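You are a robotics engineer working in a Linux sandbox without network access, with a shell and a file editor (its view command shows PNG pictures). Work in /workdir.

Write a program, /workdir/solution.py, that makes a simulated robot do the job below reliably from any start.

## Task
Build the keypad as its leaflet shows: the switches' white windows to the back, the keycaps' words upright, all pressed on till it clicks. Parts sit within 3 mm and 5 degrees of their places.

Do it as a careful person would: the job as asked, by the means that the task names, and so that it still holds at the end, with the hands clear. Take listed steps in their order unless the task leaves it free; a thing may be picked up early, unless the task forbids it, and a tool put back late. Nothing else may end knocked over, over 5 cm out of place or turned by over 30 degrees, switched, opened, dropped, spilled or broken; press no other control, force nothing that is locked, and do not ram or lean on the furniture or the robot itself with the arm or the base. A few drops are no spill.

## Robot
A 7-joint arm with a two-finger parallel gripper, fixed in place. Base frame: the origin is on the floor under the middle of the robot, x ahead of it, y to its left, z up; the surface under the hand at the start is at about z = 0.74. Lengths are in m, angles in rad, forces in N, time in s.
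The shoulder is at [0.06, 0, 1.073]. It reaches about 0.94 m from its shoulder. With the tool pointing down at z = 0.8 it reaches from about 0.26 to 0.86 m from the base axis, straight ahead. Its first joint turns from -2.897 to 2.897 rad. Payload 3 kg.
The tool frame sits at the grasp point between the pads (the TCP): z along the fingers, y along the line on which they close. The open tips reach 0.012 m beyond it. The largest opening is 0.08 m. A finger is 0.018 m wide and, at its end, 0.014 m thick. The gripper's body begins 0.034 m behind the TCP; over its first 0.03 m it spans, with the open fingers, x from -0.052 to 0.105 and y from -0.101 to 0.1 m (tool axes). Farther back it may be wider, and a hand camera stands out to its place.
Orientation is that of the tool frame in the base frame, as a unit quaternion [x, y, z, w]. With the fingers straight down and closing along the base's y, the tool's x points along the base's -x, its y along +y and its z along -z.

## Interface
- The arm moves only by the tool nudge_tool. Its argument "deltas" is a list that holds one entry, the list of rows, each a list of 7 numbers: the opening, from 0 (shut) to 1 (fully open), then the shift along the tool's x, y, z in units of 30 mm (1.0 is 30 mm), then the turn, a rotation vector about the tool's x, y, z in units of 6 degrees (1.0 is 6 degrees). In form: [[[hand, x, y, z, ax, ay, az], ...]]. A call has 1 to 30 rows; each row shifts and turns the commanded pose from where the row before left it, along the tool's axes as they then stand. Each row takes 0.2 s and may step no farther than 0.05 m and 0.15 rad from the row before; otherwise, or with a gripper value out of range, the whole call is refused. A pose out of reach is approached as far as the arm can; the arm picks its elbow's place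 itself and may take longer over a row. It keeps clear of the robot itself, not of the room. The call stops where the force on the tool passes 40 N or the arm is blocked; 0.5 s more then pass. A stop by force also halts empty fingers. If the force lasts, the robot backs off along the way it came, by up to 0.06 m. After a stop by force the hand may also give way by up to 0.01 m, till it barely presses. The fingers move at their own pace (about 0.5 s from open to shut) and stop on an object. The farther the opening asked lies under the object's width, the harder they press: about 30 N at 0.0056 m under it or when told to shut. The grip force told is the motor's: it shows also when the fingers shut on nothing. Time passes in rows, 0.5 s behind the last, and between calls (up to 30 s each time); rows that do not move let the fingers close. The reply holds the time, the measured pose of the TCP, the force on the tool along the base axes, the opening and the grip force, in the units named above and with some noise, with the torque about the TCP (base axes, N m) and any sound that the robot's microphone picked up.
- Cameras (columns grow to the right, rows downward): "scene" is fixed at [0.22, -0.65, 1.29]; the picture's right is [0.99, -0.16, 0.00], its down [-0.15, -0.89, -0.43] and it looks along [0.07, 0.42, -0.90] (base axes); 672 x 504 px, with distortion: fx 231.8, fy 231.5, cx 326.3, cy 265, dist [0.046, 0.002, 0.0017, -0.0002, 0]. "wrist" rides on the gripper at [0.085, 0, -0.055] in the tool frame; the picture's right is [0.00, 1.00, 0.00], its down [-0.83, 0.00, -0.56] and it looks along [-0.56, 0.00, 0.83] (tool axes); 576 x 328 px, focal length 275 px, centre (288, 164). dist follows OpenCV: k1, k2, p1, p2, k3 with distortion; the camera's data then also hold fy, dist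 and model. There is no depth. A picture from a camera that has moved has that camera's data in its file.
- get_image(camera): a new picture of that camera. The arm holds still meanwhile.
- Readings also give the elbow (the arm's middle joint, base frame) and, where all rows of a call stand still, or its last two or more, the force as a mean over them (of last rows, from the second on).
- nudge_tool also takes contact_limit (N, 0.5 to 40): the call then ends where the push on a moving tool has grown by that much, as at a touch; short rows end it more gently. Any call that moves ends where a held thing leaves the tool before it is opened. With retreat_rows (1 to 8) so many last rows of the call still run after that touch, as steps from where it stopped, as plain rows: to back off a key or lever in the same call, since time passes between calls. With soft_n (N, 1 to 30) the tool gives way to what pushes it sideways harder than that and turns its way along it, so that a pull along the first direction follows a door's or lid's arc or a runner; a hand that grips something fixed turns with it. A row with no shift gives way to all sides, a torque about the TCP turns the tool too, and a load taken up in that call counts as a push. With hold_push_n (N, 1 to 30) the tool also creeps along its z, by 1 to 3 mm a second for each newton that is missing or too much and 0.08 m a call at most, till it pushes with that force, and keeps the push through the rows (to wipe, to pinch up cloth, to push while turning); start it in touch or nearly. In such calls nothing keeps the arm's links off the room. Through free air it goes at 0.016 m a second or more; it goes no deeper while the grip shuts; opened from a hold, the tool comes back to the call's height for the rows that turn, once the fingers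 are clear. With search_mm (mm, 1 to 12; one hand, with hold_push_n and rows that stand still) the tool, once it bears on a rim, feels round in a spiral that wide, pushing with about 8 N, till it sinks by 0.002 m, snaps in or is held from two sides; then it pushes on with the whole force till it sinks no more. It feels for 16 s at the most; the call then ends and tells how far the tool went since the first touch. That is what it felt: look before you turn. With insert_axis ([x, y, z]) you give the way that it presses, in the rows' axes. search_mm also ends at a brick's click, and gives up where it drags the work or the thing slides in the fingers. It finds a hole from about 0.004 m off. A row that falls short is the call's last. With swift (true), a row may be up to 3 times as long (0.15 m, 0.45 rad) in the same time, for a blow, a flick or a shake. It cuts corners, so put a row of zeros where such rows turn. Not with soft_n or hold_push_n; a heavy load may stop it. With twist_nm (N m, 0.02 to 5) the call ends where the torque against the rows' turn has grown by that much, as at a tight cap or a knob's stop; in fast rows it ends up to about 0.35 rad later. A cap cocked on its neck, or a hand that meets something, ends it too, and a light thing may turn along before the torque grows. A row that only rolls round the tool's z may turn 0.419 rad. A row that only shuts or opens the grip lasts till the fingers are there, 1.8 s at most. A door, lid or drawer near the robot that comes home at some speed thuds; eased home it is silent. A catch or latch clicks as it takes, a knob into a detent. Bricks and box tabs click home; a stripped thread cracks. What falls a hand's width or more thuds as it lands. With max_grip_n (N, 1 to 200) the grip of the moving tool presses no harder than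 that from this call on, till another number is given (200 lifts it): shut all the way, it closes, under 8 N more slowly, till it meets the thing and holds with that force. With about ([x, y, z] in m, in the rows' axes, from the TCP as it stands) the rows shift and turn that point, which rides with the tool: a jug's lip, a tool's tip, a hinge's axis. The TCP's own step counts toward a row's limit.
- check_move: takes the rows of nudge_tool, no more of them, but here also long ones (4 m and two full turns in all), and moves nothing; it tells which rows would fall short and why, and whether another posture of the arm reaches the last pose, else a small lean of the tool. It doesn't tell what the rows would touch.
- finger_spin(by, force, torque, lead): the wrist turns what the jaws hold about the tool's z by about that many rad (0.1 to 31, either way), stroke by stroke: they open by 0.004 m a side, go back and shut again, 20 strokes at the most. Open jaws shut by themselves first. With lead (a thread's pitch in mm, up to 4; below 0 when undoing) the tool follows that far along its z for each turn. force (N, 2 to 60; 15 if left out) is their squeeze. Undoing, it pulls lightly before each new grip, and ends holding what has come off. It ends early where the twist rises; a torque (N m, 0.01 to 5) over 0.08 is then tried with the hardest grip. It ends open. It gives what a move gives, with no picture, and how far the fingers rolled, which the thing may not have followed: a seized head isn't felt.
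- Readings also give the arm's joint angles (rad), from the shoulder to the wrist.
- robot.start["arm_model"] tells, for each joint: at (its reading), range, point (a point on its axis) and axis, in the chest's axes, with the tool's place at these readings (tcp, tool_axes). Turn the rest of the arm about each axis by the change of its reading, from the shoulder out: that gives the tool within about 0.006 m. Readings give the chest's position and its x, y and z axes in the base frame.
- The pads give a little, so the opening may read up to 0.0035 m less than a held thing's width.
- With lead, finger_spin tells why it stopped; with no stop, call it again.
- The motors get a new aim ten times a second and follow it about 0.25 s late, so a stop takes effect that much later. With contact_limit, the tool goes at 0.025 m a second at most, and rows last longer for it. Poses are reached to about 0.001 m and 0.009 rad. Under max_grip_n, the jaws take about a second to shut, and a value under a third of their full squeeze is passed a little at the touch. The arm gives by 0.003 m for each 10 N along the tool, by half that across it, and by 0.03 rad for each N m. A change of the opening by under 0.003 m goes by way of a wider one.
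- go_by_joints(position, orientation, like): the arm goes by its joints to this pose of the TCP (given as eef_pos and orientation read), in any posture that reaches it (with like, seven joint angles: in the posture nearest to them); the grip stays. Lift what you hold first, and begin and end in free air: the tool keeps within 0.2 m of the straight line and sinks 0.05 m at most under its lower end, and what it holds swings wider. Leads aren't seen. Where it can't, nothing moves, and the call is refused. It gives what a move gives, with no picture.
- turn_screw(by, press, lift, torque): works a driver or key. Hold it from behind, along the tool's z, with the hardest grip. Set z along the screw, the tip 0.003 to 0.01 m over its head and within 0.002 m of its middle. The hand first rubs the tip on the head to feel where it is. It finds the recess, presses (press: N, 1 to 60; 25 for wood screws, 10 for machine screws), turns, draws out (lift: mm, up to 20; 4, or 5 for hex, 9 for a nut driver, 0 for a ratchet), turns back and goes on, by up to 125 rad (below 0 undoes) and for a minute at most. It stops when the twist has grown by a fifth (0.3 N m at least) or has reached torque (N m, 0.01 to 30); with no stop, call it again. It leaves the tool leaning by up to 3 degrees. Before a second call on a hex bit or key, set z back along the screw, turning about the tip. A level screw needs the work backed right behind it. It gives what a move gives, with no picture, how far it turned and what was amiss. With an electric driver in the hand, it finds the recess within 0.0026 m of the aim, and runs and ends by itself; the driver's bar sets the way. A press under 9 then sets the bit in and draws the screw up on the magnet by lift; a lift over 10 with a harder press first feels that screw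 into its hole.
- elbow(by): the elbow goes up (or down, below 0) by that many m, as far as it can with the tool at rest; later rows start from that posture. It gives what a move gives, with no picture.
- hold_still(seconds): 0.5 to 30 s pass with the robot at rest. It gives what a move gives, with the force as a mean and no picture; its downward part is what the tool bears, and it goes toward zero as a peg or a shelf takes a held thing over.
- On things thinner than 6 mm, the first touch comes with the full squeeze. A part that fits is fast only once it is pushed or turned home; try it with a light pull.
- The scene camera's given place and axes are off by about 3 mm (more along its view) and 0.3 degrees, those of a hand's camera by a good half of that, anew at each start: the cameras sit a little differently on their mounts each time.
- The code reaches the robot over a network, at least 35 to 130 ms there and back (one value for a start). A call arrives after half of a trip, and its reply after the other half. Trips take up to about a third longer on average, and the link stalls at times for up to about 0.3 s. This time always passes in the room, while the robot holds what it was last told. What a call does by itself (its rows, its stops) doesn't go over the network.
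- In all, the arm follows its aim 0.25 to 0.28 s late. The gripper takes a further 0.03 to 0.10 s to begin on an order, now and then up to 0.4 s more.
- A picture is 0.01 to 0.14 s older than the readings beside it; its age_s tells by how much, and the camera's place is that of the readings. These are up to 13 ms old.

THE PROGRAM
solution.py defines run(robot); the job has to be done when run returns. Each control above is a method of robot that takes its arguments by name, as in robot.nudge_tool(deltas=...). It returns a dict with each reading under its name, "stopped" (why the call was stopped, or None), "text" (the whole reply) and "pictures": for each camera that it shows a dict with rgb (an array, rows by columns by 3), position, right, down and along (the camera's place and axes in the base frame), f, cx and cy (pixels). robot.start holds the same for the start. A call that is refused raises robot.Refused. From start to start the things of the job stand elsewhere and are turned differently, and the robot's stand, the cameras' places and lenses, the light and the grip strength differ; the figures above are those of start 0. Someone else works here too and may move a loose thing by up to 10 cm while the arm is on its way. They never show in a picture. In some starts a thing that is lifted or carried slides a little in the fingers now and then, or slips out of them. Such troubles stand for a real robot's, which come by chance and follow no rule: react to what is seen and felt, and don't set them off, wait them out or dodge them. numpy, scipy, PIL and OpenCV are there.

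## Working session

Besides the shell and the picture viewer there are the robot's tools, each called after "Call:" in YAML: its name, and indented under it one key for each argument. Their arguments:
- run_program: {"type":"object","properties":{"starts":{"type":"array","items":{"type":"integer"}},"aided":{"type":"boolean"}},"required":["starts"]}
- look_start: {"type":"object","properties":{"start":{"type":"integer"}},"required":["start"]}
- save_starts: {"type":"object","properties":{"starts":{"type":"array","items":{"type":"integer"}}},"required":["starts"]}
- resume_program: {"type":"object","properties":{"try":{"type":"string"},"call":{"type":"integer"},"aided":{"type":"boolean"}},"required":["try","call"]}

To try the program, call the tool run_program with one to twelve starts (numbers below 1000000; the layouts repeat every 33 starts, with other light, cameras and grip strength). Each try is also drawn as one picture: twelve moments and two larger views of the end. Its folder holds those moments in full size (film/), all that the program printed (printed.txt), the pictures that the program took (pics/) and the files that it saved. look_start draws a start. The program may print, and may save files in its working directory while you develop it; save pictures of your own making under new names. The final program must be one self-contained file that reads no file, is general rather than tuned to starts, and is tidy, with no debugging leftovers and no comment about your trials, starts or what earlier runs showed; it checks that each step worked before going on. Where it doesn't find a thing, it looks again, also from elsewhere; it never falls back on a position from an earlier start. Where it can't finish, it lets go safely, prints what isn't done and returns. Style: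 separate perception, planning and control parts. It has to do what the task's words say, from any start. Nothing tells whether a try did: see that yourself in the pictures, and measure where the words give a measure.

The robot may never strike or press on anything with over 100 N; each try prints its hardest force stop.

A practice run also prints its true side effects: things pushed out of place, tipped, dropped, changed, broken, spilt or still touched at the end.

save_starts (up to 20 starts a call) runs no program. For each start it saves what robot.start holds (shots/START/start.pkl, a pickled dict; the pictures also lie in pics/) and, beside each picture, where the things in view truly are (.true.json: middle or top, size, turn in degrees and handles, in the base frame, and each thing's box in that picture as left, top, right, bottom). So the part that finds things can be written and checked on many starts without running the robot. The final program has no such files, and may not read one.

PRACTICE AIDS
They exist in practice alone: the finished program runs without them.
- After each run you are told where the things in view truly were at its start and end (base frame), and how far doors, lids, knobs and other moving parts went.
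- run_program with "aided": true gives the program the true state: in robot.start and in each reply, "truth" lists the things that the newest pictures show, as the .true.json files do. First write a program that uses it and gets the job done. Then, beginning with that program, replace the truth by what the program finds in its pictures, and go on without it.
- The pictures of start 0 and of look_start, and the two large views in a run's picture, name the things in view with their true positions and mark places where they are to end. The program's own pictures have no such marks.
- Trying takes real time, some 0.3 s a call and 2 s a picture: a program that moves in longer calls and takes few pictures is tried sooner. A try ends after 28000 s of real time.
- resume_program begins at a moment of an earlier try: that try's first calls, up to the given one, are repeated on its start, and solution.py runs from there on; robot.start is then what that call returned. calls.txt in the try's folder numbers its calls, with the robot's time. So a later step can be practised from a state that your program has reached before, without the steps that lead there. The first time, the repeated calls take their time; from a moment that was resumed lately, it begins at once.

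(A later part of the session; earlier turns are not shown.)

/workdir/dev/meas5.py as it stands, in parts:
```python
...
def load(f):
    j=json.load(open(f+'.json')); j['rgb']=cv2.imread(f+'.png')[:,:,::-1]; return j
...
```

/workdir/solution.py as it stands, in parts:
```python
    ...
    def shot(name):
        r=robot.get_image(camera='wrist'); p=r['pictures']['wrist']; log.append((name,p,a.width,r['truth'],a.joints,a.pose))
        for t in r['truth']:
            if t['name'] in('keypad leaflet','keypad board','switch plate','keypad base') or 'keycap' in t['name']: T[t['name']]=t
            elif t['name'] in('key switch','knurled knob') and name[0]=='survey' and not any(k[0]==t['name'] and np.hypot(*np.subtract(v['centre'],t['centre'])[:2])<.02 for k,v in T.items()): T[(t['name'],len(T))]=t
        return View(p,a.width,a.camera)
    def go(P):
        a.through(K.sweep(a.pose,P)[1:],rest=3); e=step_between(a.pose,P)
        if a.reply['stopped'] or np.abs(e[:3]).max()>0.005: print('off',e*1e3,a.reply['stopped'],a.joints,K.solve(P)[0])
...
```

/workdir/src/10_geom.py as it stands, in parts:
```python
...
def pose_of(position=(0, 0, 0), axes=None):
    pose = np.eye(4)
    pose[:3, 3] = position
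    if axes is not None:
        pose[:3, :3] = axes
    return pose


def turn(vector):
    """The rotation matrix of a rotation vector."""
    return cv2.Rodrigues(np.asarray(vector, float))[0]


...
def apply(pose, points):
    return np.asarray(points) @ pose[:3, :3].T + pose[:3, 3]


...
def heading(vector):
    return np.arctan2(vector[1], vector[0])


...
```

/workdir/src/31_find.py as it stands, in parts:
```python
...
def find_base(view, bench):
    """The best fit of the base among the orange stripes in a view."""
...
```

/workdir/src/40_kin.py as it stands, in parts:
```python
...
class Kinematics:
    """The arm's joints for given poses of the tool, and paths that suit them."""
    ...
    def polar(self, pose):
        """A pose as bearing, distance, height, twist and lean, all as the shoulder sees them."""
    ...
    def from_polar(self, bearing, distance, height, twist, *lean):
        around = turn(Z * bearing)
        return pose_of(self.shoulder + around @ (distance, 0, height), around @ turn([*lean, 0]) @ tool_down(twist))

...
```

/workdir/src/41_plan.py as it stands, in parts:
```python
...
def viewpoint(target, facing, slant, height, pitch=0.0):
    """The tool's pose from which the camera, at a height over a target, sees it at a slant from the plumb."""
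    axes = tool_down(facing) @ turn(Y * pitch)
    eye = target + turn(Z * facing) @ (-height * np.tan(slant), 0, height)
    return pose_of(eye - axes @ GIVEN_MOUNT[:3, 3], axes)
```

```bash
cd /workdir && cat src/40_kin.py src/41_plan.py src/50_arm.py dev/core.py dev/xp.py dev/m.py
```

```text
# ======================================================================================
# Planning
# ======================================================================================

def tool_down(facing):
    """The axes of a tool that points down while its camera looks towards a heading."""
    return turn(Z * facing) @ np.diag([-1.0, 1.0, -1.0])


class Kinematics:
    """The arm's joints for given poses of the tool, and paths that suit them."""

    MARGIN = 0.1
    STRAIGHTEST_ELBOW = 0.66
    UPRIGHT = np.array([0, 0, 1, 0, 0.5, 0, 0])     # how much each joint is to stay near zero

    def __init__(self, start):
        model = start["arm_model"]
        chest = pose_of(start["chest position"], np.array(start["chest axes"]).T)
        self.rest = np.array(model["at"])
        self.points = apply(chest, model["point"])
        self.axes = unit(np.array(model["axis"]) @ chest[:3, :3].T)
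        self.tool = chest @ pose_of(model["tcp"], np.array(model["tool_axes"]).T)
        self.shoulder = self.points[0] * (1, 1, 0)
        self.low, self.high = (np.array(model["range"]) + (self.MARGIN, -self.MARGIN)).T
        self.low[3] = self.STRAIGHTEST_ELBOW
        self.middle_roll = (self.low[6] + self.high[6]) / 2

    def forward(self, joints):
        """For rows of joint angles: the tool's poses, and a point on and the direction of each axis."""
        carried, points, axes = np.eye(4)[None], [], []
        for angles, point, axis in zip((joints - self.rest).T, self.points, self.axes):
            link = np.tile(np.eye(4), (len(joints), 1, 1))
            link[:, :3, :3] = Rotation.from_rotvec(np.outer(angles, axis)).as_matrix()
            link[:, :3, 3] = point - link[:, :3, :3] @ point
            carried = carried @ link
            points.append(carried[:, :3, :3] @ point + carried[:, :3, 3])
            axes.append(carried[:, :3, :3] @ axis)
        return carried @ self.tool, np.stack(points, 1), np.stack(axes, 1)

    def solve(self, poses):
        """The joint angles for each pose, elbow up, and whether the arm gets there with room to spare."""
        poses = np.reshape(poses, (-1, 4, 4))
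        joints = np.tile([0, 0.5, 0, 1.9, 0, 0.8, 0.0], (len(poses), 1))
        joints[:, 0] = heading((poses[:, :3, 3] - 0.2 * poses[:, :3, 2] - self.shoulder).T)
        change = self.forward(joints)[0][:, :3, :3].mT @ poses[:, :3, :3]
        joints[:, 6] = np.arctan2(change[:, 1, 0] - change[:, 0, 1], change[:, 0, 0] + change[:, 1, 1])
        for pull in np.r_[np.full(8, 0.01), np.zeros(6)]:
            reached, points, axes = self.forward(joints)
            error = np.c_[poses[:, :3, 3] - reached[:, :3, 3],
                          Rotation.from_matrix(poses[:, :3, :3] @ reached[:, :3, :3].mT).as_rotvec() * 0.3]
            slopes = np.concatenate([np.cross(axes, reached[:, None, :3, 3] - points), axes * 0.3], 2)
            weights = pull * self.UPRIGHT ** 2
            step = np.linalg.solve(slopes @ slopes.mT + np.diag(weights + 1e-4),
                                   slopes @ error[..., None] - (weights * joints)[..., None])[..., 0]
            joints += step / np.maximum(1, np.abs(step).max(1, keepdims=True) / 0.5)
            joints[:, 3] = np.maximum(joints[:, 3], self.low[3] - 0.1)
        joints[:, 6] = wrapped(joints[:, 6] - self.middle_roll) + self.middle_roll
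        fits = ((joints > self.low) & (joints < self.high)).all(1)
        return joints, fits & (np.abs(error).max(1) < 0.5 * MM)

    def polar(self, pose):
        """A pose as bearing, distance, height, twist and lean, all as the shoulder sees them."""
        place = pose[:3, 3] - self.shoulder
        axes = turn(-Z * heading(place)) @ pose[:3, :3]
        lean = turn_between(-Z, axes[:, 2])
        twist = heading(-turn(-lean) @ axes[:, 0])
        twist = wrapped(twist + self.middle_roll) - self.middle_roll
        return np.r_[heading(place), np.hypot(*place[:2]), place[2], twist, lean[:2]]

    def from_polar(self, bearing, distance, height, twist, *lean):
        around = turn(Z * bearing)
        return pose_of(self.shoulder + around @ (distance, 0, height), around @ turn([*lean, 0]) @ tool_down(twist))

    def sweep(self, start, end):
        """Poses that lead round the shoulder, with the wrist rolling the way that its joint allows."""
        first, last = self.polar(start), self.polar(end)
        change = np.abs(last - first)
        count = int(max(np.linalg.norm(change[:3] * (0.8, 1, 1)) / 0.038, (change[0] + np.linalg.norm(change[3:])) / 0.125))
        return [self.from_polar(*values) for values in np.linspace(first, last, count + 2)]


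class Relief:
    """The height of whatever stands on the bench, on a grid round the keypad's first place."""

    CELL, HALF = 1 * MM, 600

    def __init__(self, frame, heights):
        self.frame, self.heights = frame, heights

    @classmethod
    def level(cls, frame):
        return cls(frame, np.full((2 * cls.HALF, 2 * cls.HALF), frame[2, 3], np.float32))

    def cells(self, points):
        local = apply(inverse(self.frame), points)[..., :2]
        return np.clip(np.rint(local / self.CELL).astype(int) + self.HALF, 0, 2 * self.HALF - 1)

    def places(self, cells):
        return apply(self.frame, np.insert((cells - self.HALF) * self.CELL, 2, 0, axis=-1))

    def under(self, points):
        return self.heights[tuple(np.moveaxis(self.cells(points), -1, 0))]

    def with_things(self, things, margin=1):
        """A copy that also holds shapes at their poses, each grown by some cells."""
        heights = self.heights.copy()
        for shape, pose in things:
            corners = self.cells(apply(pose, shape.corners))
            window = tuple(map(slice, np.maximum(corners.min(0) - margin, 0), corners.max(0) + margin + 1))
            cells = np.moveaxis(np.mgrid[window], 0, -1)[:heights[window].shape[0], :heights[window].shape[1]]
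            above = self.places(cells.reshape(-1, 2)) + Z
            top = above[:, 2] - shape.cast(apply(inverse(pose), above), -pose[2:3, :3])[0]
            heights[window] = np.maximum(heights[window], ndimage.maximum_filter(top.reshape(cells.shape[:2]), 2 * margin + 1))
        return Relief(self.frame, heights)

    def gaps(self, poses, points):
        """For each pose of the tool: how far the lowest of its points stays above the relief."""
        poses = np.reshape(poses, (-1, 4, 4))
        points = points @ poses[:, :3, :3].mT + poses[:, None, :3, 3]
        return (points[..., 2] - self.under(points)).min(1)


def viewpoint(target, facing, slant, height, pitch=0.0):
    """The tool's pose from which the camera, at a height over a target, sees it at a slant from the plumb."""
    axes = tool_down(facing) @ turn(Y * pitch)
    eye = target + turn(Z * facing) @ (-height * np.tan(slant), 0, height)
    return pose_of(eye - axes @ GIVEN_MOUNT[:3, 3], axes)

# ======================================================================================
# Control
# ======================================================================================

class Arm:
    """Moves the tool and keeps the newest readings."""

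    ROW_SHIFT, ROW_TURN, ROWS = 0.03, 6 * DEG, 30

    def __init__(self, robot):
        self.robot = robot
        self.camera = Camera()
        self.hand = 1.0
        self.take(robot.start)

    def take(self, reply):
        self.reply = reply
        self.pose = pose_of(reply["eef_pos"], Rotation.from_quat(reply["orientation"]).as_matrix())
        self.joints = np.array(reply["joint angles"])
        self.width = reply["width"]
        self.force = np.array(reply.get("mean force", reply["force"]))
        return reply

    def steps(self, steps, **options):
        """Makes steps in the tool's own axes; returns whether none was stopped."""
        rows = [[self.hand, *(step[:3] / self.ROW_SHIFT), *(step[3:] / self.ROW_TURN)] for step in steps]
        for first in range(0, len(rows), self.ROWS):
            chunk = np.array(rows[first:first + self.ROWS]).tolist()
            if self.take(self.robot.nudge_tool(deltas=[chunk], **options))["stopped"]:
                return False
        return True

    def through(self, poses, stride=0.04, swing=0.13, rest=0, **options):
        """Goes in straight lines through poses, then stands still for some rows."""
        steps, last = [], self.pose
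        for pose in poses:
            whole = step_between(last, pose)
            count = int(max(np.linalg.norm(whole[:3]) / stride, np.linalg.norm(whole[3:]) / swing)) + 1
            path = [stepped(last, whole * k / count) for k in range(count + 1)]
            steps += [step_between(*pair) for pair in itertools.pairwise(path)]
            last = pose
        return self.steps(steps + [np.zeros(6)] * rest, **options)

    def settle(self, pose, within=0.4 * MM, tries=5):
        """Corrects the last fraction of a millimetre."""
        for _ in range(tries):
            error = step_between(self.pose, pose)
            if np.abs(error[:3]).max() < within and np.abs(error[3:]).max() < within / 0.08:
                break
            self.through([pose], rest=1)

    def set_opening(self, opening, **options):
        self.hand = float(np.clip(opening / FULL_OPENING, 0, 1))
        self.steps([np.zeros(6)], **options)

    def picture(self):
        return View(self.robot.get_image(camera="wrist")["pictures"]["wrist"], self.width, self.camera)
import glob,pickle,sys,time,os
for _f in sorted(glob.glob('/workdir/src/*.py')): exec(compile(open(_f).read(),_f,'exec'))
np.set_printoptions(suppress=True,linewidth=200,precision=2)
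def draw(v,shape,pose,sc=4,pad=12,gamma=0.7,hiding=(),text=None):
    e=expected_edges(shape,pose,v,hiding)
    c=v.project(apply(pose,shape.corners)); lo=np.clip(c.min(0)-pad,0,[570,320]).astype(int); hi=np.clip(c.max(0)+pad,lo+4,[576,328]).astype(int)
    im=cv2.resize(((v.rgb[lo[1]:hi[1],lo[0]:hi[0],::-1]/255)**gamma*255).astype(np.uint8),None,fx=sc,fy=sc,interpolation=cv2.INTER_CUBIC)
    for p in (e.pixels-lo+.5)*sc-.5: cv2.circle(im,(int(p[0]*16),int(p[1]*16)),12,(0,0,255),-1,cv2.LINE_AA,4)
    if text: cv2.putText(im,text,(2,12),0,0.45,(255,0,255),1)
    return im
def tile(ims,cols,out='/tmp/a.png',cell=None):
    if cell: ims=[cv2.resize(i,None,fx=min(cell[0]/i.shape[1],cell[1]/i.shape[0]),fy=min(cell[0]/i.shape[1],cell[1]/i.shape[0]),interpolation=cv2.INTER_AREA) for i in ims]
    H=max(i.shape[0] for i in ims); W=max(i.shape[1] for i in ims); g=np.zeros(((len(ims)+cols-1)//cols*H,cols*W,3),np.uint8)
    for k,i in enumerate(ims): g[k//cols*H:k//cols*H+i.shape[0],k%cols*W:k%cols*W+i.shape[1]]=i
    cv2.imwrite(out,g)
def fmt(p): return '%s yaw %.1f tilt %.1f'%(p[:3,3]*1e3,heading(p[:3,0])/DEG,tilt_of(p)/DEG)
def look_pose(target,dist,yaw,pitch):
    R=tool_down(yaw*DEG)@turn(Y*(pitch-55.8)*DEG)
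    return pose_of(np.array(target)-R@(CAMERA_AXIS*dist+GIVEN_MOUNT[:3,3]),R)
from core import *
def short(r):
    return '%s z %.1f F %s T %s w %.1f g %.0f %s'%((r['stopped'] or '-')[:40],r['eef_pos'][2]*1e3,r.get('mean force',r['force']),r['ft_torque'],r['width']*1e3,r['grip_force'],' | '.join(l for l in r['text'].split('\n') if l.split(':')[0] not in ('clock','eef_pos','orientation','force','mean force','ft_torque','width','grip_force','joint angles','elbow','chest position','chest axes',"joints allow a turn about the tool's z of",'truth') and not l.startswith('stopped')))
class Xp:
    def __init__(s,robot):
        s.a=Arm(robot); s.robot=robot; s.ims=[]; s.log=[]
    def go(s,P,h=0.87):
        a=s.a; f0=heading(-a.pose[:3,0]); f1=heading(-P[:3,0])
        az=lambda p:heading(p[:2,3]-[0.06,0])
        r0=wrapped(f0-az(a.pose)-45*DEG); r1=wrapped(f1-az(P)-45*DEG); d=r1-r0+az(P)-az(a.pose)
        A=np.r_[a.pose[:2,3],max(h,a.pose[2,3])]; B=np.r_[P[:2,3],max(h,P[2,3])]
        a.through([pose_of(A,a.pose[:3,:3])]+[pose_of(A+(B-A)*k/3,tool_down(f0+d*k/3)) for k in (1,2)]+[pose_of(B,P[:3,:3]),P],rest=2); a.settle(P,1*MM,2)
    def shot(s,name=''):
        s.a.steps([np.zeros(6)]*2); v=s.a.picture(); s.log.append((name,v.rgb.astype(np.uint8),v.tool,s.a.width)); return v
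    def look(s,t,specs,name=''):
        out=[]
        for d,f,p in specs: s.go(look_pose(t,d,f,p),0.82); out.append(s.shot(name))
        return out
    def inhand(s,shape,rel,free=np.array([1,1e-4,3e-4,2e-3,1,2e-3]),reaches=(4,3,2,1.5),sc=3):
        v=s.shot('inhand'); f=fit_shape(shape,v.tool@rel,[v],reaches,free); r2=inverse(v.tool)@f.pose
        print('  inhand',step_between(rel,r2)*1e3,'score %.2f'%f.score); s.ims.append(draw(v,shape,f.pose,sc)); return r2
    def down(s,depth,limit,stride=0.002):
        s.a.through([shifted(s.a.pose,-Z*depth)],stride=stride,contact_limit=limit); print('  down',short(s.a.reply))
    def save(s,cols=3,cell=(600,400)):
        tile(s.ims,cols,'fits.png',cell); pickle.dump(s.log,open('log.pkl','wb'))
def grasp_rel(tcp,flip,pitch=0):
    """tool pose in the part's frame"""
    return pose_of(np.array(tcp)*MM,tool_down(np.pi*flip)@turn(Y*pitch*DEG))
def brief(a,T,rel):
    r=a.reply; s=step_between(T,a.pose@rel)*1e3
    return '%s F %s w %.1f %s %s'%(s[:3],np.round(T[:3,:3].T@a.force,1),a.width*1e3,'STOP' if r['stopped'] else '',' '.join(l for l in r['text'].split('\n') if 'heard' in l))
HELD=np.array([1,1e-3,1e-5,1e-3,1e-3,1e-3])
class Spy:
    def __init__(s,robot): s.r=robot; s.start=robot.start; s.Refused=robot.Refused; s.n=0
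    def __getattr__(s,k):
        def f(**kw):
            r=getattr(s.r,k)(**kw); s.n+=1
            for l in r['text'].split('\n'):
                if 'heard' in l: print('      <<call %d %s %s at %s %s>>'%(s.n,k,l,r.get('eef_pos'),[q for q in r if 'hear' in q or 'sound' in q]))
            return r
        return f
import sys,cv2,numpy as np
# usage: m.py out cols scale files...
out,cols,sc=sys.argv[1],int(sys.argv[2]),float(sys.argv[3])
ims=[]
for f in sys.argv[4:]:
    crop=None
    if '@' in f: f,c=f.split('@'); crop=[int(v) for v in c.split(',')]
    im=cv2.imread(f)
    if crop: im=im[crop[1]:crop[3],crop[0]:crop[2]]
    im=cv2.resize(im,None,fx=sc,fy=sc,interpolation=cv2.INTER_CUBIC if sc>1 else cv2.INTER_AREA)
    cv2.putText(im,f.split('/')[-1][:-4],(3,14),0,0.5,(0,0,255),1); ims.append(im)
H=max(i.shape[0] for i in ims); W=max(i.shape[1] for i in ims)
rows=(len(ims)+cols-1)//cols
g=np.zeros((rows*H,cols*W,3),np.uint8)
for k,i in enumerate(ims): g[k//cols*H:k//cols*H+i.shape[0],k%cols*W:k%cols*W+i.shape[1]]=i
cv2.imwrite(out,g)
```

```bash
cd /workdir && cat solution.py; ls runs runs/019_start38 runs/019_start38/pics; cat shots/5/pics/*.true.json 2>/dev/null | head -c 1500; ls shots/5 pics | head -20
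```

```text
import sys
sys.path.insert(0,'/workdir/dev')
from xp import *
def run(robot):
    a=Arm(robot); K=Kinematics(robot.start); log=[]; T={}
    def shot(name):
        r=robot.get_image(camera='wrist'); p=r['pictures']['wrist']; log.append((name,p,a.width,r['truth'],a.joints,a.pose))
        for t in r['truth']:
            if t['name'] in('keypad leaflet','keypad board','switch plate','keypad base') or 'keycap' in t['name']: T[t['name']]=t
            elif t['name'] in('key switch','knurled knob') and name[0]=='survey' and not any(k[0]==t['name'] and np.hypot(*np.subtract(v['centre'],t['centre'])[:2])<.02 for k,v in T.items()): T[(t['name'],len(T))]=t
        return View(p,a.width,a.camera)
    def go(P):
        a.through(K.sweep(a.pose,P)[1:],rest=3); e=step_between(a.pose,P)
        if a.reply['stopped'] or np.abs(e[:3]).max()>0.005: print('off',e*1e3,a.reply['stopped'],a.joints,K.solve(P)[0])
    bearing=K.polar(a.pose)[0]; best=Fit(np.eye(4))
    for tw in (0,55,-55):
        go(K.from_polar(bearing,0.36,1.02,tw*DEG,0,0)); f=find_base(shot(('seek',)),0.74)
        if f.score>best.score and np.hypot(*f.pose[:2,3])<0.8: best=f
        if best.score>0.62: break
    B=best.pose; yaw=heading(B[:3,0]); F=pose_of((*B[:2,3],0.74),turn(Z*yaw))
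    for x,y in ((.17,-.26),(-.04,-.26),(-.24,-.24),(-.24,-.02),(-.04,-.02),(.17,-.02)):
        go(viewpoint(apply(F,(x,y,0)),yaw+90*DEG,0,0.29)); shot(('survey',x,y))
    for f,s,h,p in ((90,10,.17,25),(0,34,.15,0),(90,40,.13,0),(180,34,.15,0),(180,10,.17,25)):
        go(viewpoint(B[:3,3],yaw+f*DEG,s*DEG,h,p*DEG)); shot(('base',f,s))
    t=T.get('keypad leaflet'); L=pose_of((*t['centre'][:2],0.74),turn(Z*t['yaw']*DEG))@pose_of((0,-0.0965,0))
    rel=Relief.level(F).with_things([(LEAFLET,L)],10); pts=np.vstack([HAND_POINTS,finger_points(0.08)])
    go(pose_of((*B[:2,3],0.87),tool_down(yaw+90*DEG)))
    todo=[(k,t) for k,t in T.items() if k not in('keypad leaflet','keypad base','keycap board')]
    todo.sort(key=lambda kt:heading(apply(inverse(F),kt[1]['centre'])[[1,0]]*[-1,1])%(2*np.pi))
    for k,t in todo:
        c=np.array(t['centre']); az=heading(c-K.shoulder); big=k in('keypad board','switch plate'); used=[]
        for n in range(2):
            C=[(f,s,p) for f in range(-90,91,15) for s in (20,34,45) for p in (0,-12)]
            P=np.array([viewpoint(c,az+f*DEG,s*DEG,0.16 if big else 0.13,p*DEG) for f,s,p in C])
            ok=K.solve(P)[1]&(rel.gaps(P,pts)>0.015)
            cost=np.array([abs(s-(20,34)[n])/10-p/6+(abs(f+40)/30 if n==0 else abs(abs(f-used[0])-80)/15) for f,s,p in C])+1e3*~ok
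            i=cost.argmin(); used.append(C[i][0])
            if not ok[i]: print('no view',k,c); continue
            if rel.gaps(np.array(K.sweep(a.pose,P[i])),pts).min()<0.008: go(pose_of(apply(F,(0,0,0.1)),tool_down(yaw+90*DEG)))
            go(P[i]); shot(('part',t['name'],tuple(c),n))
    pickle.dump(log,open('log.pkl','wb')); print('leaflet',fmt(inverse(F)@L),len(todo))
runs:
002_start1
005_start25
006_start25
007_start25
008_start19
008_start25
009_start25
010_start23
011_start23
012_start23
013_start23
014_start23
015_start23
016_start23
017_start23
018_start23
019_start34
019_start38
019_start57

runs/019_start38:
calls.txt
film
film.png
pics
printed.txt
solution.py

runs/019_start38/pics:
000_scene.json
000_scene.png
000_wrist.json
000_wrist.png
002_wrist.json
002_wrist.png
005_wrist.json
005_wrist.png
007_wrist.json
007_wrist.png
011_wrist.json
011_wrist.png
014_wrist.json
014_wrist.png
016_wrist.json
016_wrist.png
021_wrist.json
021_wrist.png
025_wrist.json
025_wrist.png
028_wrist.json
028_wrist.png
031_wrist.json
031_wrist.png
033_wrist.json
033_wrist.png
035_wrist.json
035_wrist.png
038_wrist.json
038_wrist.png
042_wrist.json
042_wrist.png
{"time_s": 0.0, "things": [{"name": "keypad board", "centre": [0.58, 0.617, 0.759], "size": [0.15, 0.058, 0.024], "yaw": -42.0, "tilt": 15, "foot_top_z": [0.74, 0.778], "box": [113, 302, 153, 366]}, {"name": "switch plate", "centre": [0.694, 0.489, 0.754], "size": [0.15, 0.058, 0.005], "yaw": -43.0, "tilt": 0, "foot_top_z": [0.752, 0.757], "box": [139, 249, 174, 297]}, {"name": "key switch", "centre": [0.505, 0.301, 0.749], "size": [0.016, 0.016, 0.019], "yaw": -16.0, "tilt": 0, "foot_top_z": [0.74, 0.759], "box": [252, 266, 259, 273]}, {"name": "red keycap", "centre": [0.836, 0.388, 0.745], "size": [0.018, 0.018, 0.011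], "yaw": -109.0, "tilt": 0, "foot_top_z": [0.74, 0.751], "box": [161, 225, 169, 232]}, {"name": "key switch", "centre": [0.301, 0.514, 0.749], "size": [0.016, 0.016, 0.019], "yaw": 72.0, "tilt": 0, "foot_top_z": [0.74, 0.759], "box": [236, 373, 245, 383]}, {"name": "green keycap", "centre": [0.727, 0.209, 0.751], "size": [0.018, 0.018, 0.011], "yaw": 3.0, "tilt": 0, "foot_top_z": [0.746, 0.757], "box": [228, 209, 237, 217]}, {"name": "key switch", "centre": [0.452, 0.469, 0.755], "size": [0.016, 0.016, 0.019], "yaw": -108.0, "tilt": 0, "foot_top_z": [0.746, 0.765], "box": [212, 318, 221, 326]}, {"name": "yellow keycap", "centre": [0.565, 0.148, 0.745], "size": [0.018, 0.018, 0.011], "yaw": 1.0, "tilt": 0, "foot_top_z": [0.74, 0.751], "box": [277, 226, 285, 233]}, {"name": "key switch", "centre": [0.453, 0.277, 0.749], "size": [0.016, 0.016, 0.019], "yaw": 176.pics:

shots/5:
pics
start.pkl
```

```bash
cd /workdir && python dev/m.py /tmp/a.png 2 1.2 runs/019_start38/pics/00[0-4]*wrist.png; cat runs/019_start38/calls.txt | cut -c1-200 | head -30
```

```text
1 3.8 s nudge_tool
2 3.9 s get_image
3 6.7 s nudge_tool
4 6.8 s get_image
5 11.2 s nudge_tool
6 11.3 s get_image
7 18.1 s nudge_tool
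8 19.7 s nudge_tool
9 19.7 s get_image
10 23.4 s nudge_tool
11 23.4 s get_image
12 26.6 s nudge_tool
13 26.7 s get_image
14 33.3 s nudge_tool
15 38.7 s nudge_tool
16 38.8 s get_image
17 45.5 s nudge_tool
18 47.8 s nudge_tool
19 47.9 s get_image
20 49.2 s nudge_tool
21 50.2 s nudge_tool
22 50.2 s get_image
23 51.1 s nudge_tool
24 51.1 s get_image
25 52.0 s nudge_tool
26 52.1 s get_image
27 52.9 s nudge_tool
28 52.9 s get_image
29 53.8 s nudge_tool
30 54.6 s nudge_tool
```

View /tmp/a.png

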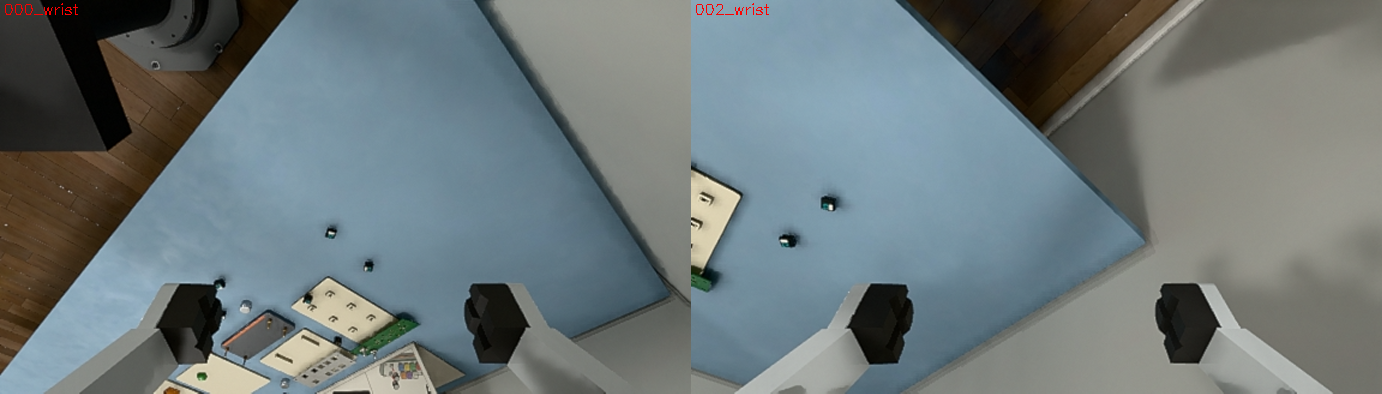

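```bash
cd /workdir && python dev/m.py /tmp/a.png 2 1.1 runs/019_start38/pics/000_scene.png runs/019_start38/pics/00[57]*wrist.png; python - <<'E'
import sys; sys.path.insert(0,'dev')
from core import *
import json
for s in range(33):
    st=pickle.load(open(f'shots/{s}/start.pkl','rb'))
    K=Kinematics(st); p=pose_of(st['eef_pos'],Rotation.from_quat(st['orientation']).as_matrix())
    pol=K.polar(p)
    th=[]
    for f in glob.glob(f'shots/{s}/pics/*.true.json'): th+=json.load(open(f))['things']
    pl=[t for t in th if t['name']=='switch plate']
    c=np.array(pl[0]['centre']) if pl else np.zeros(3)
    sc=st['pictures']['scene']
    print(s,'tcp',np.round(st['eef_pos'],2),'bearing %.0f r %.2f twist %.0f'%(pol[0]/DEG,pol[1],pol[3]/DEG),'plate az %.0f r %.2f'%(heading(c-K.shoulder)/DEG,np.linalg.norm((c-K.shoulder)[:2])),pl[0]['yaw'] if pl else None,'scene',np.round(sc['position'],2),np.round(sc['along'],2))
E
```

```text
0 tcp [ 0.17 -0.38  1.04] bearing -74 r 0.40 twist 74 plate az -60 r 0.73 -136.0 scene [ 0.22 -0.65  1.29] [ 0.07  0.42 -0.9 ]
1 tcp [ 0.48 -0.18  0.98] bearing -23 r 0.46 twist 23 plate az -60 r 0.74 -135.0 scene [ 0.4  -0.65  1.45] [-0.29  0.25 -0.92]
2 tcp [ 0.46 -0.12  1.04] bearing -17 r 0.41 twist 17 plate az -60 r 0.74 -135.0 scene [ 0.4  -0.65  1.45] [-0.45  0.33 -0.83]
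3 tcp [ 0.33 -0.32  1.02] bearing -50 r 0.42 twist 50 plate az -4 r 0.71 -90.0 scene [ 0.4  -0.65  1.45] [ 0.52  0.61 -0.6 ]
4 tcp [0.47 0.12 0.98] bearing 16 r 0.43 twist -16 plate az 36 r 0.79 -45.0 scene [0.4  0.65 1.29] [ 0.15 -0.57 -0.8 ]
5 tcp [0.38 0.04 1.07] bearing 8 r 0.32 twist -8 plate az 38 r 0.80 -43.0 scene [0.05 0.5  1.45] [ 0.37 -0.41 -0.84]
6 tcp [0.39 0.29 1.03] bearing 42 r 0.44 twist -42 plate az -7 r 0.81 -88.0 scene [ 0.05 -0.5   1.45] [ 0.59  0.36 -0.72]
7 tcp [0.12 0.48 1.04] bearing 83 r 0.48 twist -83 plate az 37 r 0.77 -45.0 scene [ 0.4  -0.5   1.45] [ 0.3   0.86 -0.4 ]
8 tcp [0.36 0.43 1.04] bearing 55 r 0.52 twist -55 plate az 33 r 0.76 -45.0 scene [ 0.22 -0.5   1.45] [ 0.35  0.8  -0.49]
9 tcp [0.45 0.22 1.02] bearing 30 r 0.45 twist -30 plate az -12 r 0.76 -90.0 scene [ 0.05 -0.65  1.45] [ 0.66  0.61 -0.43]
10 tcp [0.39 0.33 1.05] bearing 45 r 0.47 twist -45 plate az 33 r 0.78 -45.0 scene [0.4  0.65 1.45] [ 0.33 -0.52 -0.79]
11 tcp [ 0.48 -0.01  1.05] bearing -1 r 0.43 twist 1 plate az -20 r 0.74 -90.0 scene [ 0.22 -0.65  1.45] [ 0.62  0.42 -0.66]
12 tcp [ 0.4  -0.09  1.  ] bearing -15 r 0.35 twist 15 plate az -11 r 0.72 -94.0 scene [ 0.22 -0.65  1.29] [ 0.36  0.76 -0.54]
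13 tcp [0.37 0.13 1.07] bearing 23 r 0.33 twist -23 plate az -16 r 0.73 -90.0 scene [ 0.4  -0.65  1.45] [-0.14  0.68 -0.72]
14 tcp [0.25 0.39 1.01] bearing 64 r 0.43 twist -64 plate az 44 r 0.77 -45.0 scene [0.4  0.65 1.29] [-0.11 -0.45 -0.89]
15 tcp [ 0.42 -0.13  0.98] bearing -20 r 0.38 twist 20 plate az -17 r 0.74 -83.0 scene [ 0.22 -0.65  1.45] [ 0.05  0.52 -0.85]
16 tcp [ 0.38 -0.31  1.04] bearing -44 r 0.44 twist 44 plate az -17 r 0.72 -80.0 scene [ 0.05 -0.65  1.29] [ 0.76  0.29 -0.58]
17 tcp [ 0.49 -0.07  1.08] bearing -10 r 0.44 twist 10 plate az -9 r 0.76 -103.0 scene [ 0.05 -0.5   1.45] [ 0.85  0.11 -0.52]
18 tcp [0.25 0.33 0.98] bearing 60 r 0.38 twist -60 plate az 37 r 0.82 -45.0 scene [ 0.4  -0.5   1.45] [ 0.14  0.8  -0.58]
19 tcp [0.42 0.09 1.09] bearing 15 r 0.37 twist -15 plate az 8 r 0.71 -90.0 scene [0.22 0.5  1.45] [-0.03 -0.54 -0.84]
20 tcp [0.51 0.02 0.98] bearing 3 r 0.45 twist -3 plate az -12 r 0.72 -93.0 scene [ 0.05 -0.5   1.45] [ 0.42  0.52 -0.74]
21 tcp [0.52 0.18 0.98] bearing 21 r 0.49 twist -21 plate az 34 r 0.83 -45.0 scene [ 0.05 -0.65  1.45] [ 0.66  0.71 -0.24]
22 tcp [0.46 0.08 1.04] bearing 11 r 0.41 twist -11 plate az -16 r 0.73 -90.0 scene [ 0.4  -0.5   1.29] [-0.08  0.64 -0.76]
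23 tcp [ 0.39 -0.13  1.05] bearing -21 r 0.35 twist 21 plate az -8 r 0.68 -89.0 scene [ 0.22 -0.5   1.29] [ 0.39  0.76 -0.52]
24 tcp [ 0.42 -0.1   1.  ] bearing -15 r 0.37 twist 15 plate az -64 r 0.76 -134.0 scene [ 0.05 -0.65  1.29] [ 0.22  0.5  -0.84]
25 tcp [0.45 0.3  1.01] bearing 38 r 0.49 twist -38 plate az -4 r 0.70 -90.0 scene [ 0.05 -0.5   1.45] [ 0.28  0.66 -0.7 ]
26 tcp [0.4  0.37 1.02] bearing 48 r 0.50 twist -48 plate az 37 r 0.77 -45.0 scene [ 0.05 -0.5   1.45] [ 0.34  0.92 -0.2 ]
27 tcp [ 0.5  -0.06  1.  ] bearing -7 r 0.44 twist 7 plate az -12 r 0.72 -90.0 scene [ 0.22 -0.65  1.45] [ 0.64  0.37 -0.67]
28 tcp [ 0.43 -0.23  1.01] bearing -32 r 0.43 twist 32 plate az -11 r 0.70 -79.0 scene [ 0.4  -0.65  1.29] [ 0.04  0.74 -0.67]
29 tcp [ 0.4  -0.2   0.99] bearing -31 r 0.39 twist 31 plate az -17 r 0.74 -91.0 scene [ 0.4  -0.5   1.29] [ 0.39  0.39 -0.83]
30 tcp [0.46 0.14 1.01] bearing 20 r 0.42 twist -20 plate az 45 r 0.75 -39.0 scene [0.22 0.5  1.29] [ 0.44 -0.32 -0.84]
31 tcp [0.13 0.41 1.05] bearing 80 r 0.41 twist -80 plate az 40 r 0.77 -44.0 scene [0.4  0.5  1.45] [-0.16 -0.2  -0.97]
32 tcp [0.49 0.06 1.  ] bearing 8 r 0.43 twist -8 plate az -16 r 0.73 -92.0 scene [ 0.05 -0.5   1.29] [ 0.65  0.29 -0.7 ]
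```

View /tmp/a.png

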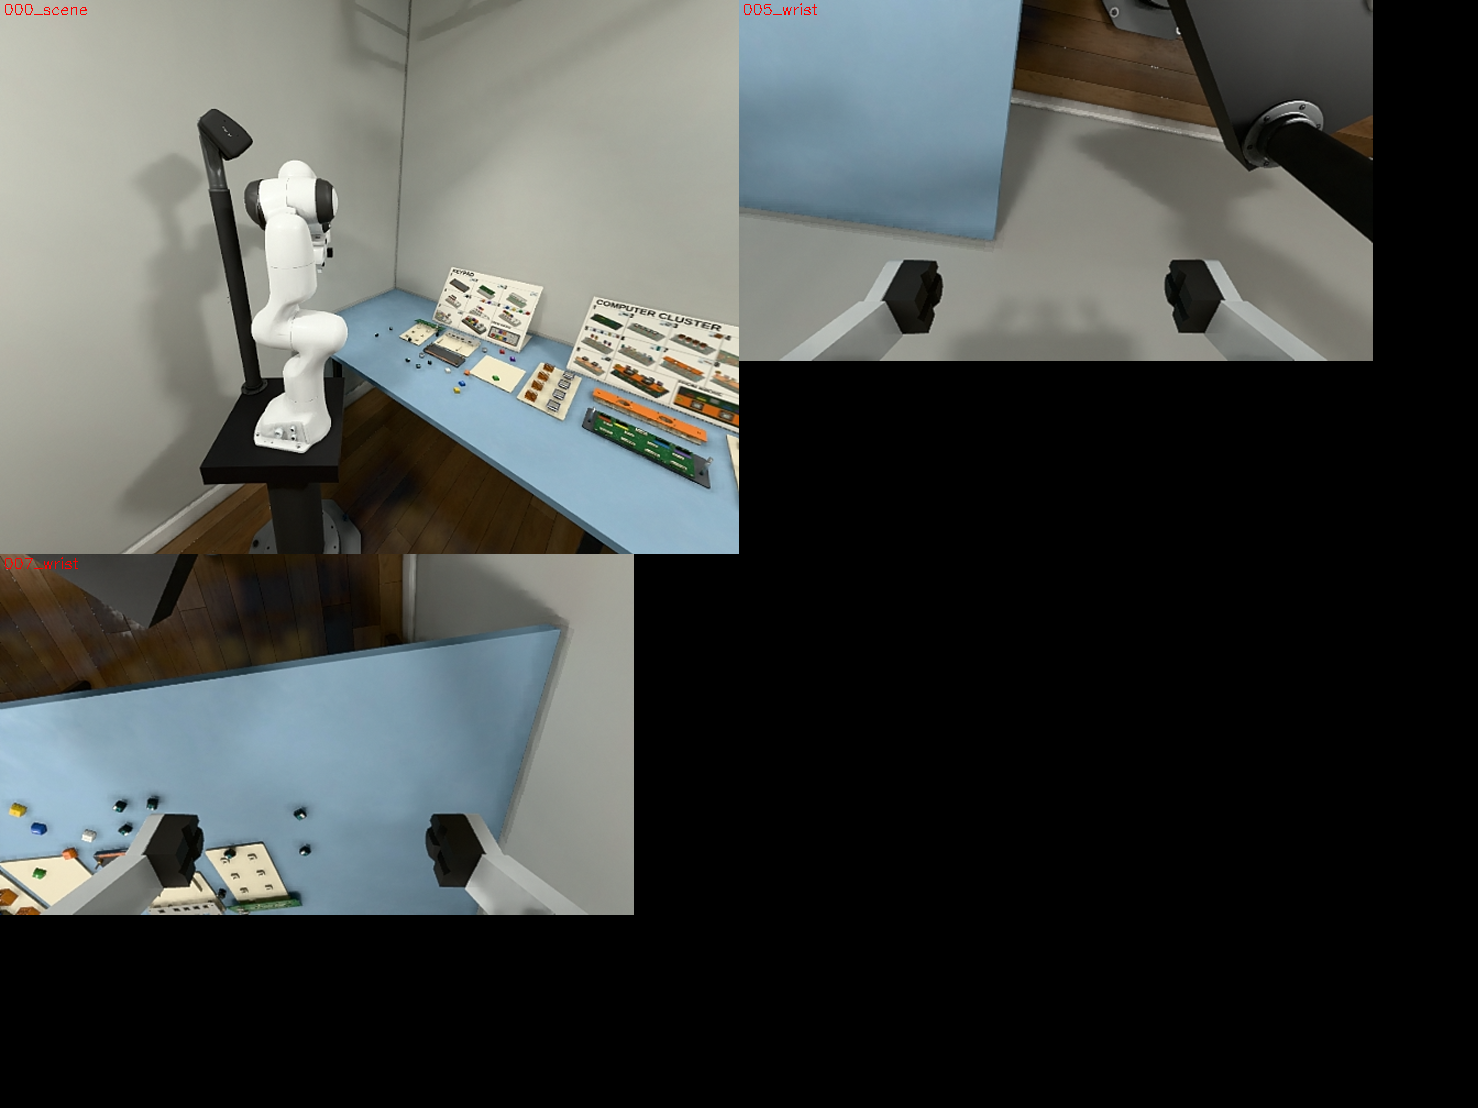

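```bash
cd /workdir && python - <<'E'
s=open('solution.py').read()
s=s.replace("""    for tw in (0,55,-55):
        go(K.from_polar(bearing,0.36,1.02,tw*DEG,0,0)); f=find_base(shot(('seek',)),0.74)""","""    for b in sorted(np.arange(-60,61,30)*DEG,key=lambda b:abs(b-0.6*bearing)):
        go(K.from_polar(b,0.42,1.02,0,0,0)); f=find_base(shot(('seek',)),0.74); print('seek',round(b/DEG),round(f.score,2),end='; ')""")
s=s.replace("""    t=T.get('keypad leaflet'); L=pose_of((*t['centre'][:2],0.74),turn(Z*t['yaw']*DEG))@pose_of((0,-0.0965,0))
""","""    go(viewpoint(apply(F,(0,0.0,0)),yaw+90*DEG,0,0.27,25*DEG)); shot(('leaflet',))
    t=T.get('keypad leaflet'); L=pose_of((*t['centre'][:2],0.74),turn(Z*t['yaw']*DEG))@pose_of((0,-0.0965,0)) if t else F@pose_of((0,0.245,0))
""")
s=s.replace("""    B=best.pose;""","""    if best.score<0.5: print('no base'); return
    B=best.pose;""")
open('solution.py','w').write(s); open('dev/gather.py','w').write(s)
E
grep -n "Y \* pitch" src/*.py; python - <<'E'
import sys; sys.path.insert(0,'/workdir/dev')
from core import *
P=viewpoint(np.zeros(3),0,0,0.27,25*DEG); print(P, (P@GIVEN_MOUNT)[:3,2])
E
```

```text
src/41_plan.py:46:    axes = tool_down(facing) @ turn(Y * pitch)
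[[-0.91  0.   -0.42  0.05]
 [ 0.    1.    0.    0.  ]
 [ 0.42  0.   -0.91  0.18]
 [ 0.    0.    0.    1.  ]] [ 0.16  0.   -0.99]
```

```bash
cd /workdir && sed -i 's/go(viewpoint(apply(F,(0,0.0,0)),yaw+90\*DEG,0,0.27,25\*DEG))/go(viewpoint(apply(F,(0,0.0,0)),yaw+90*DEG,0,0.27,-12*DEG))/' solution.py && cp solution.py dev/gather.py && grep -c -- "-12\*DEG" solution.py
```

```text
1
```

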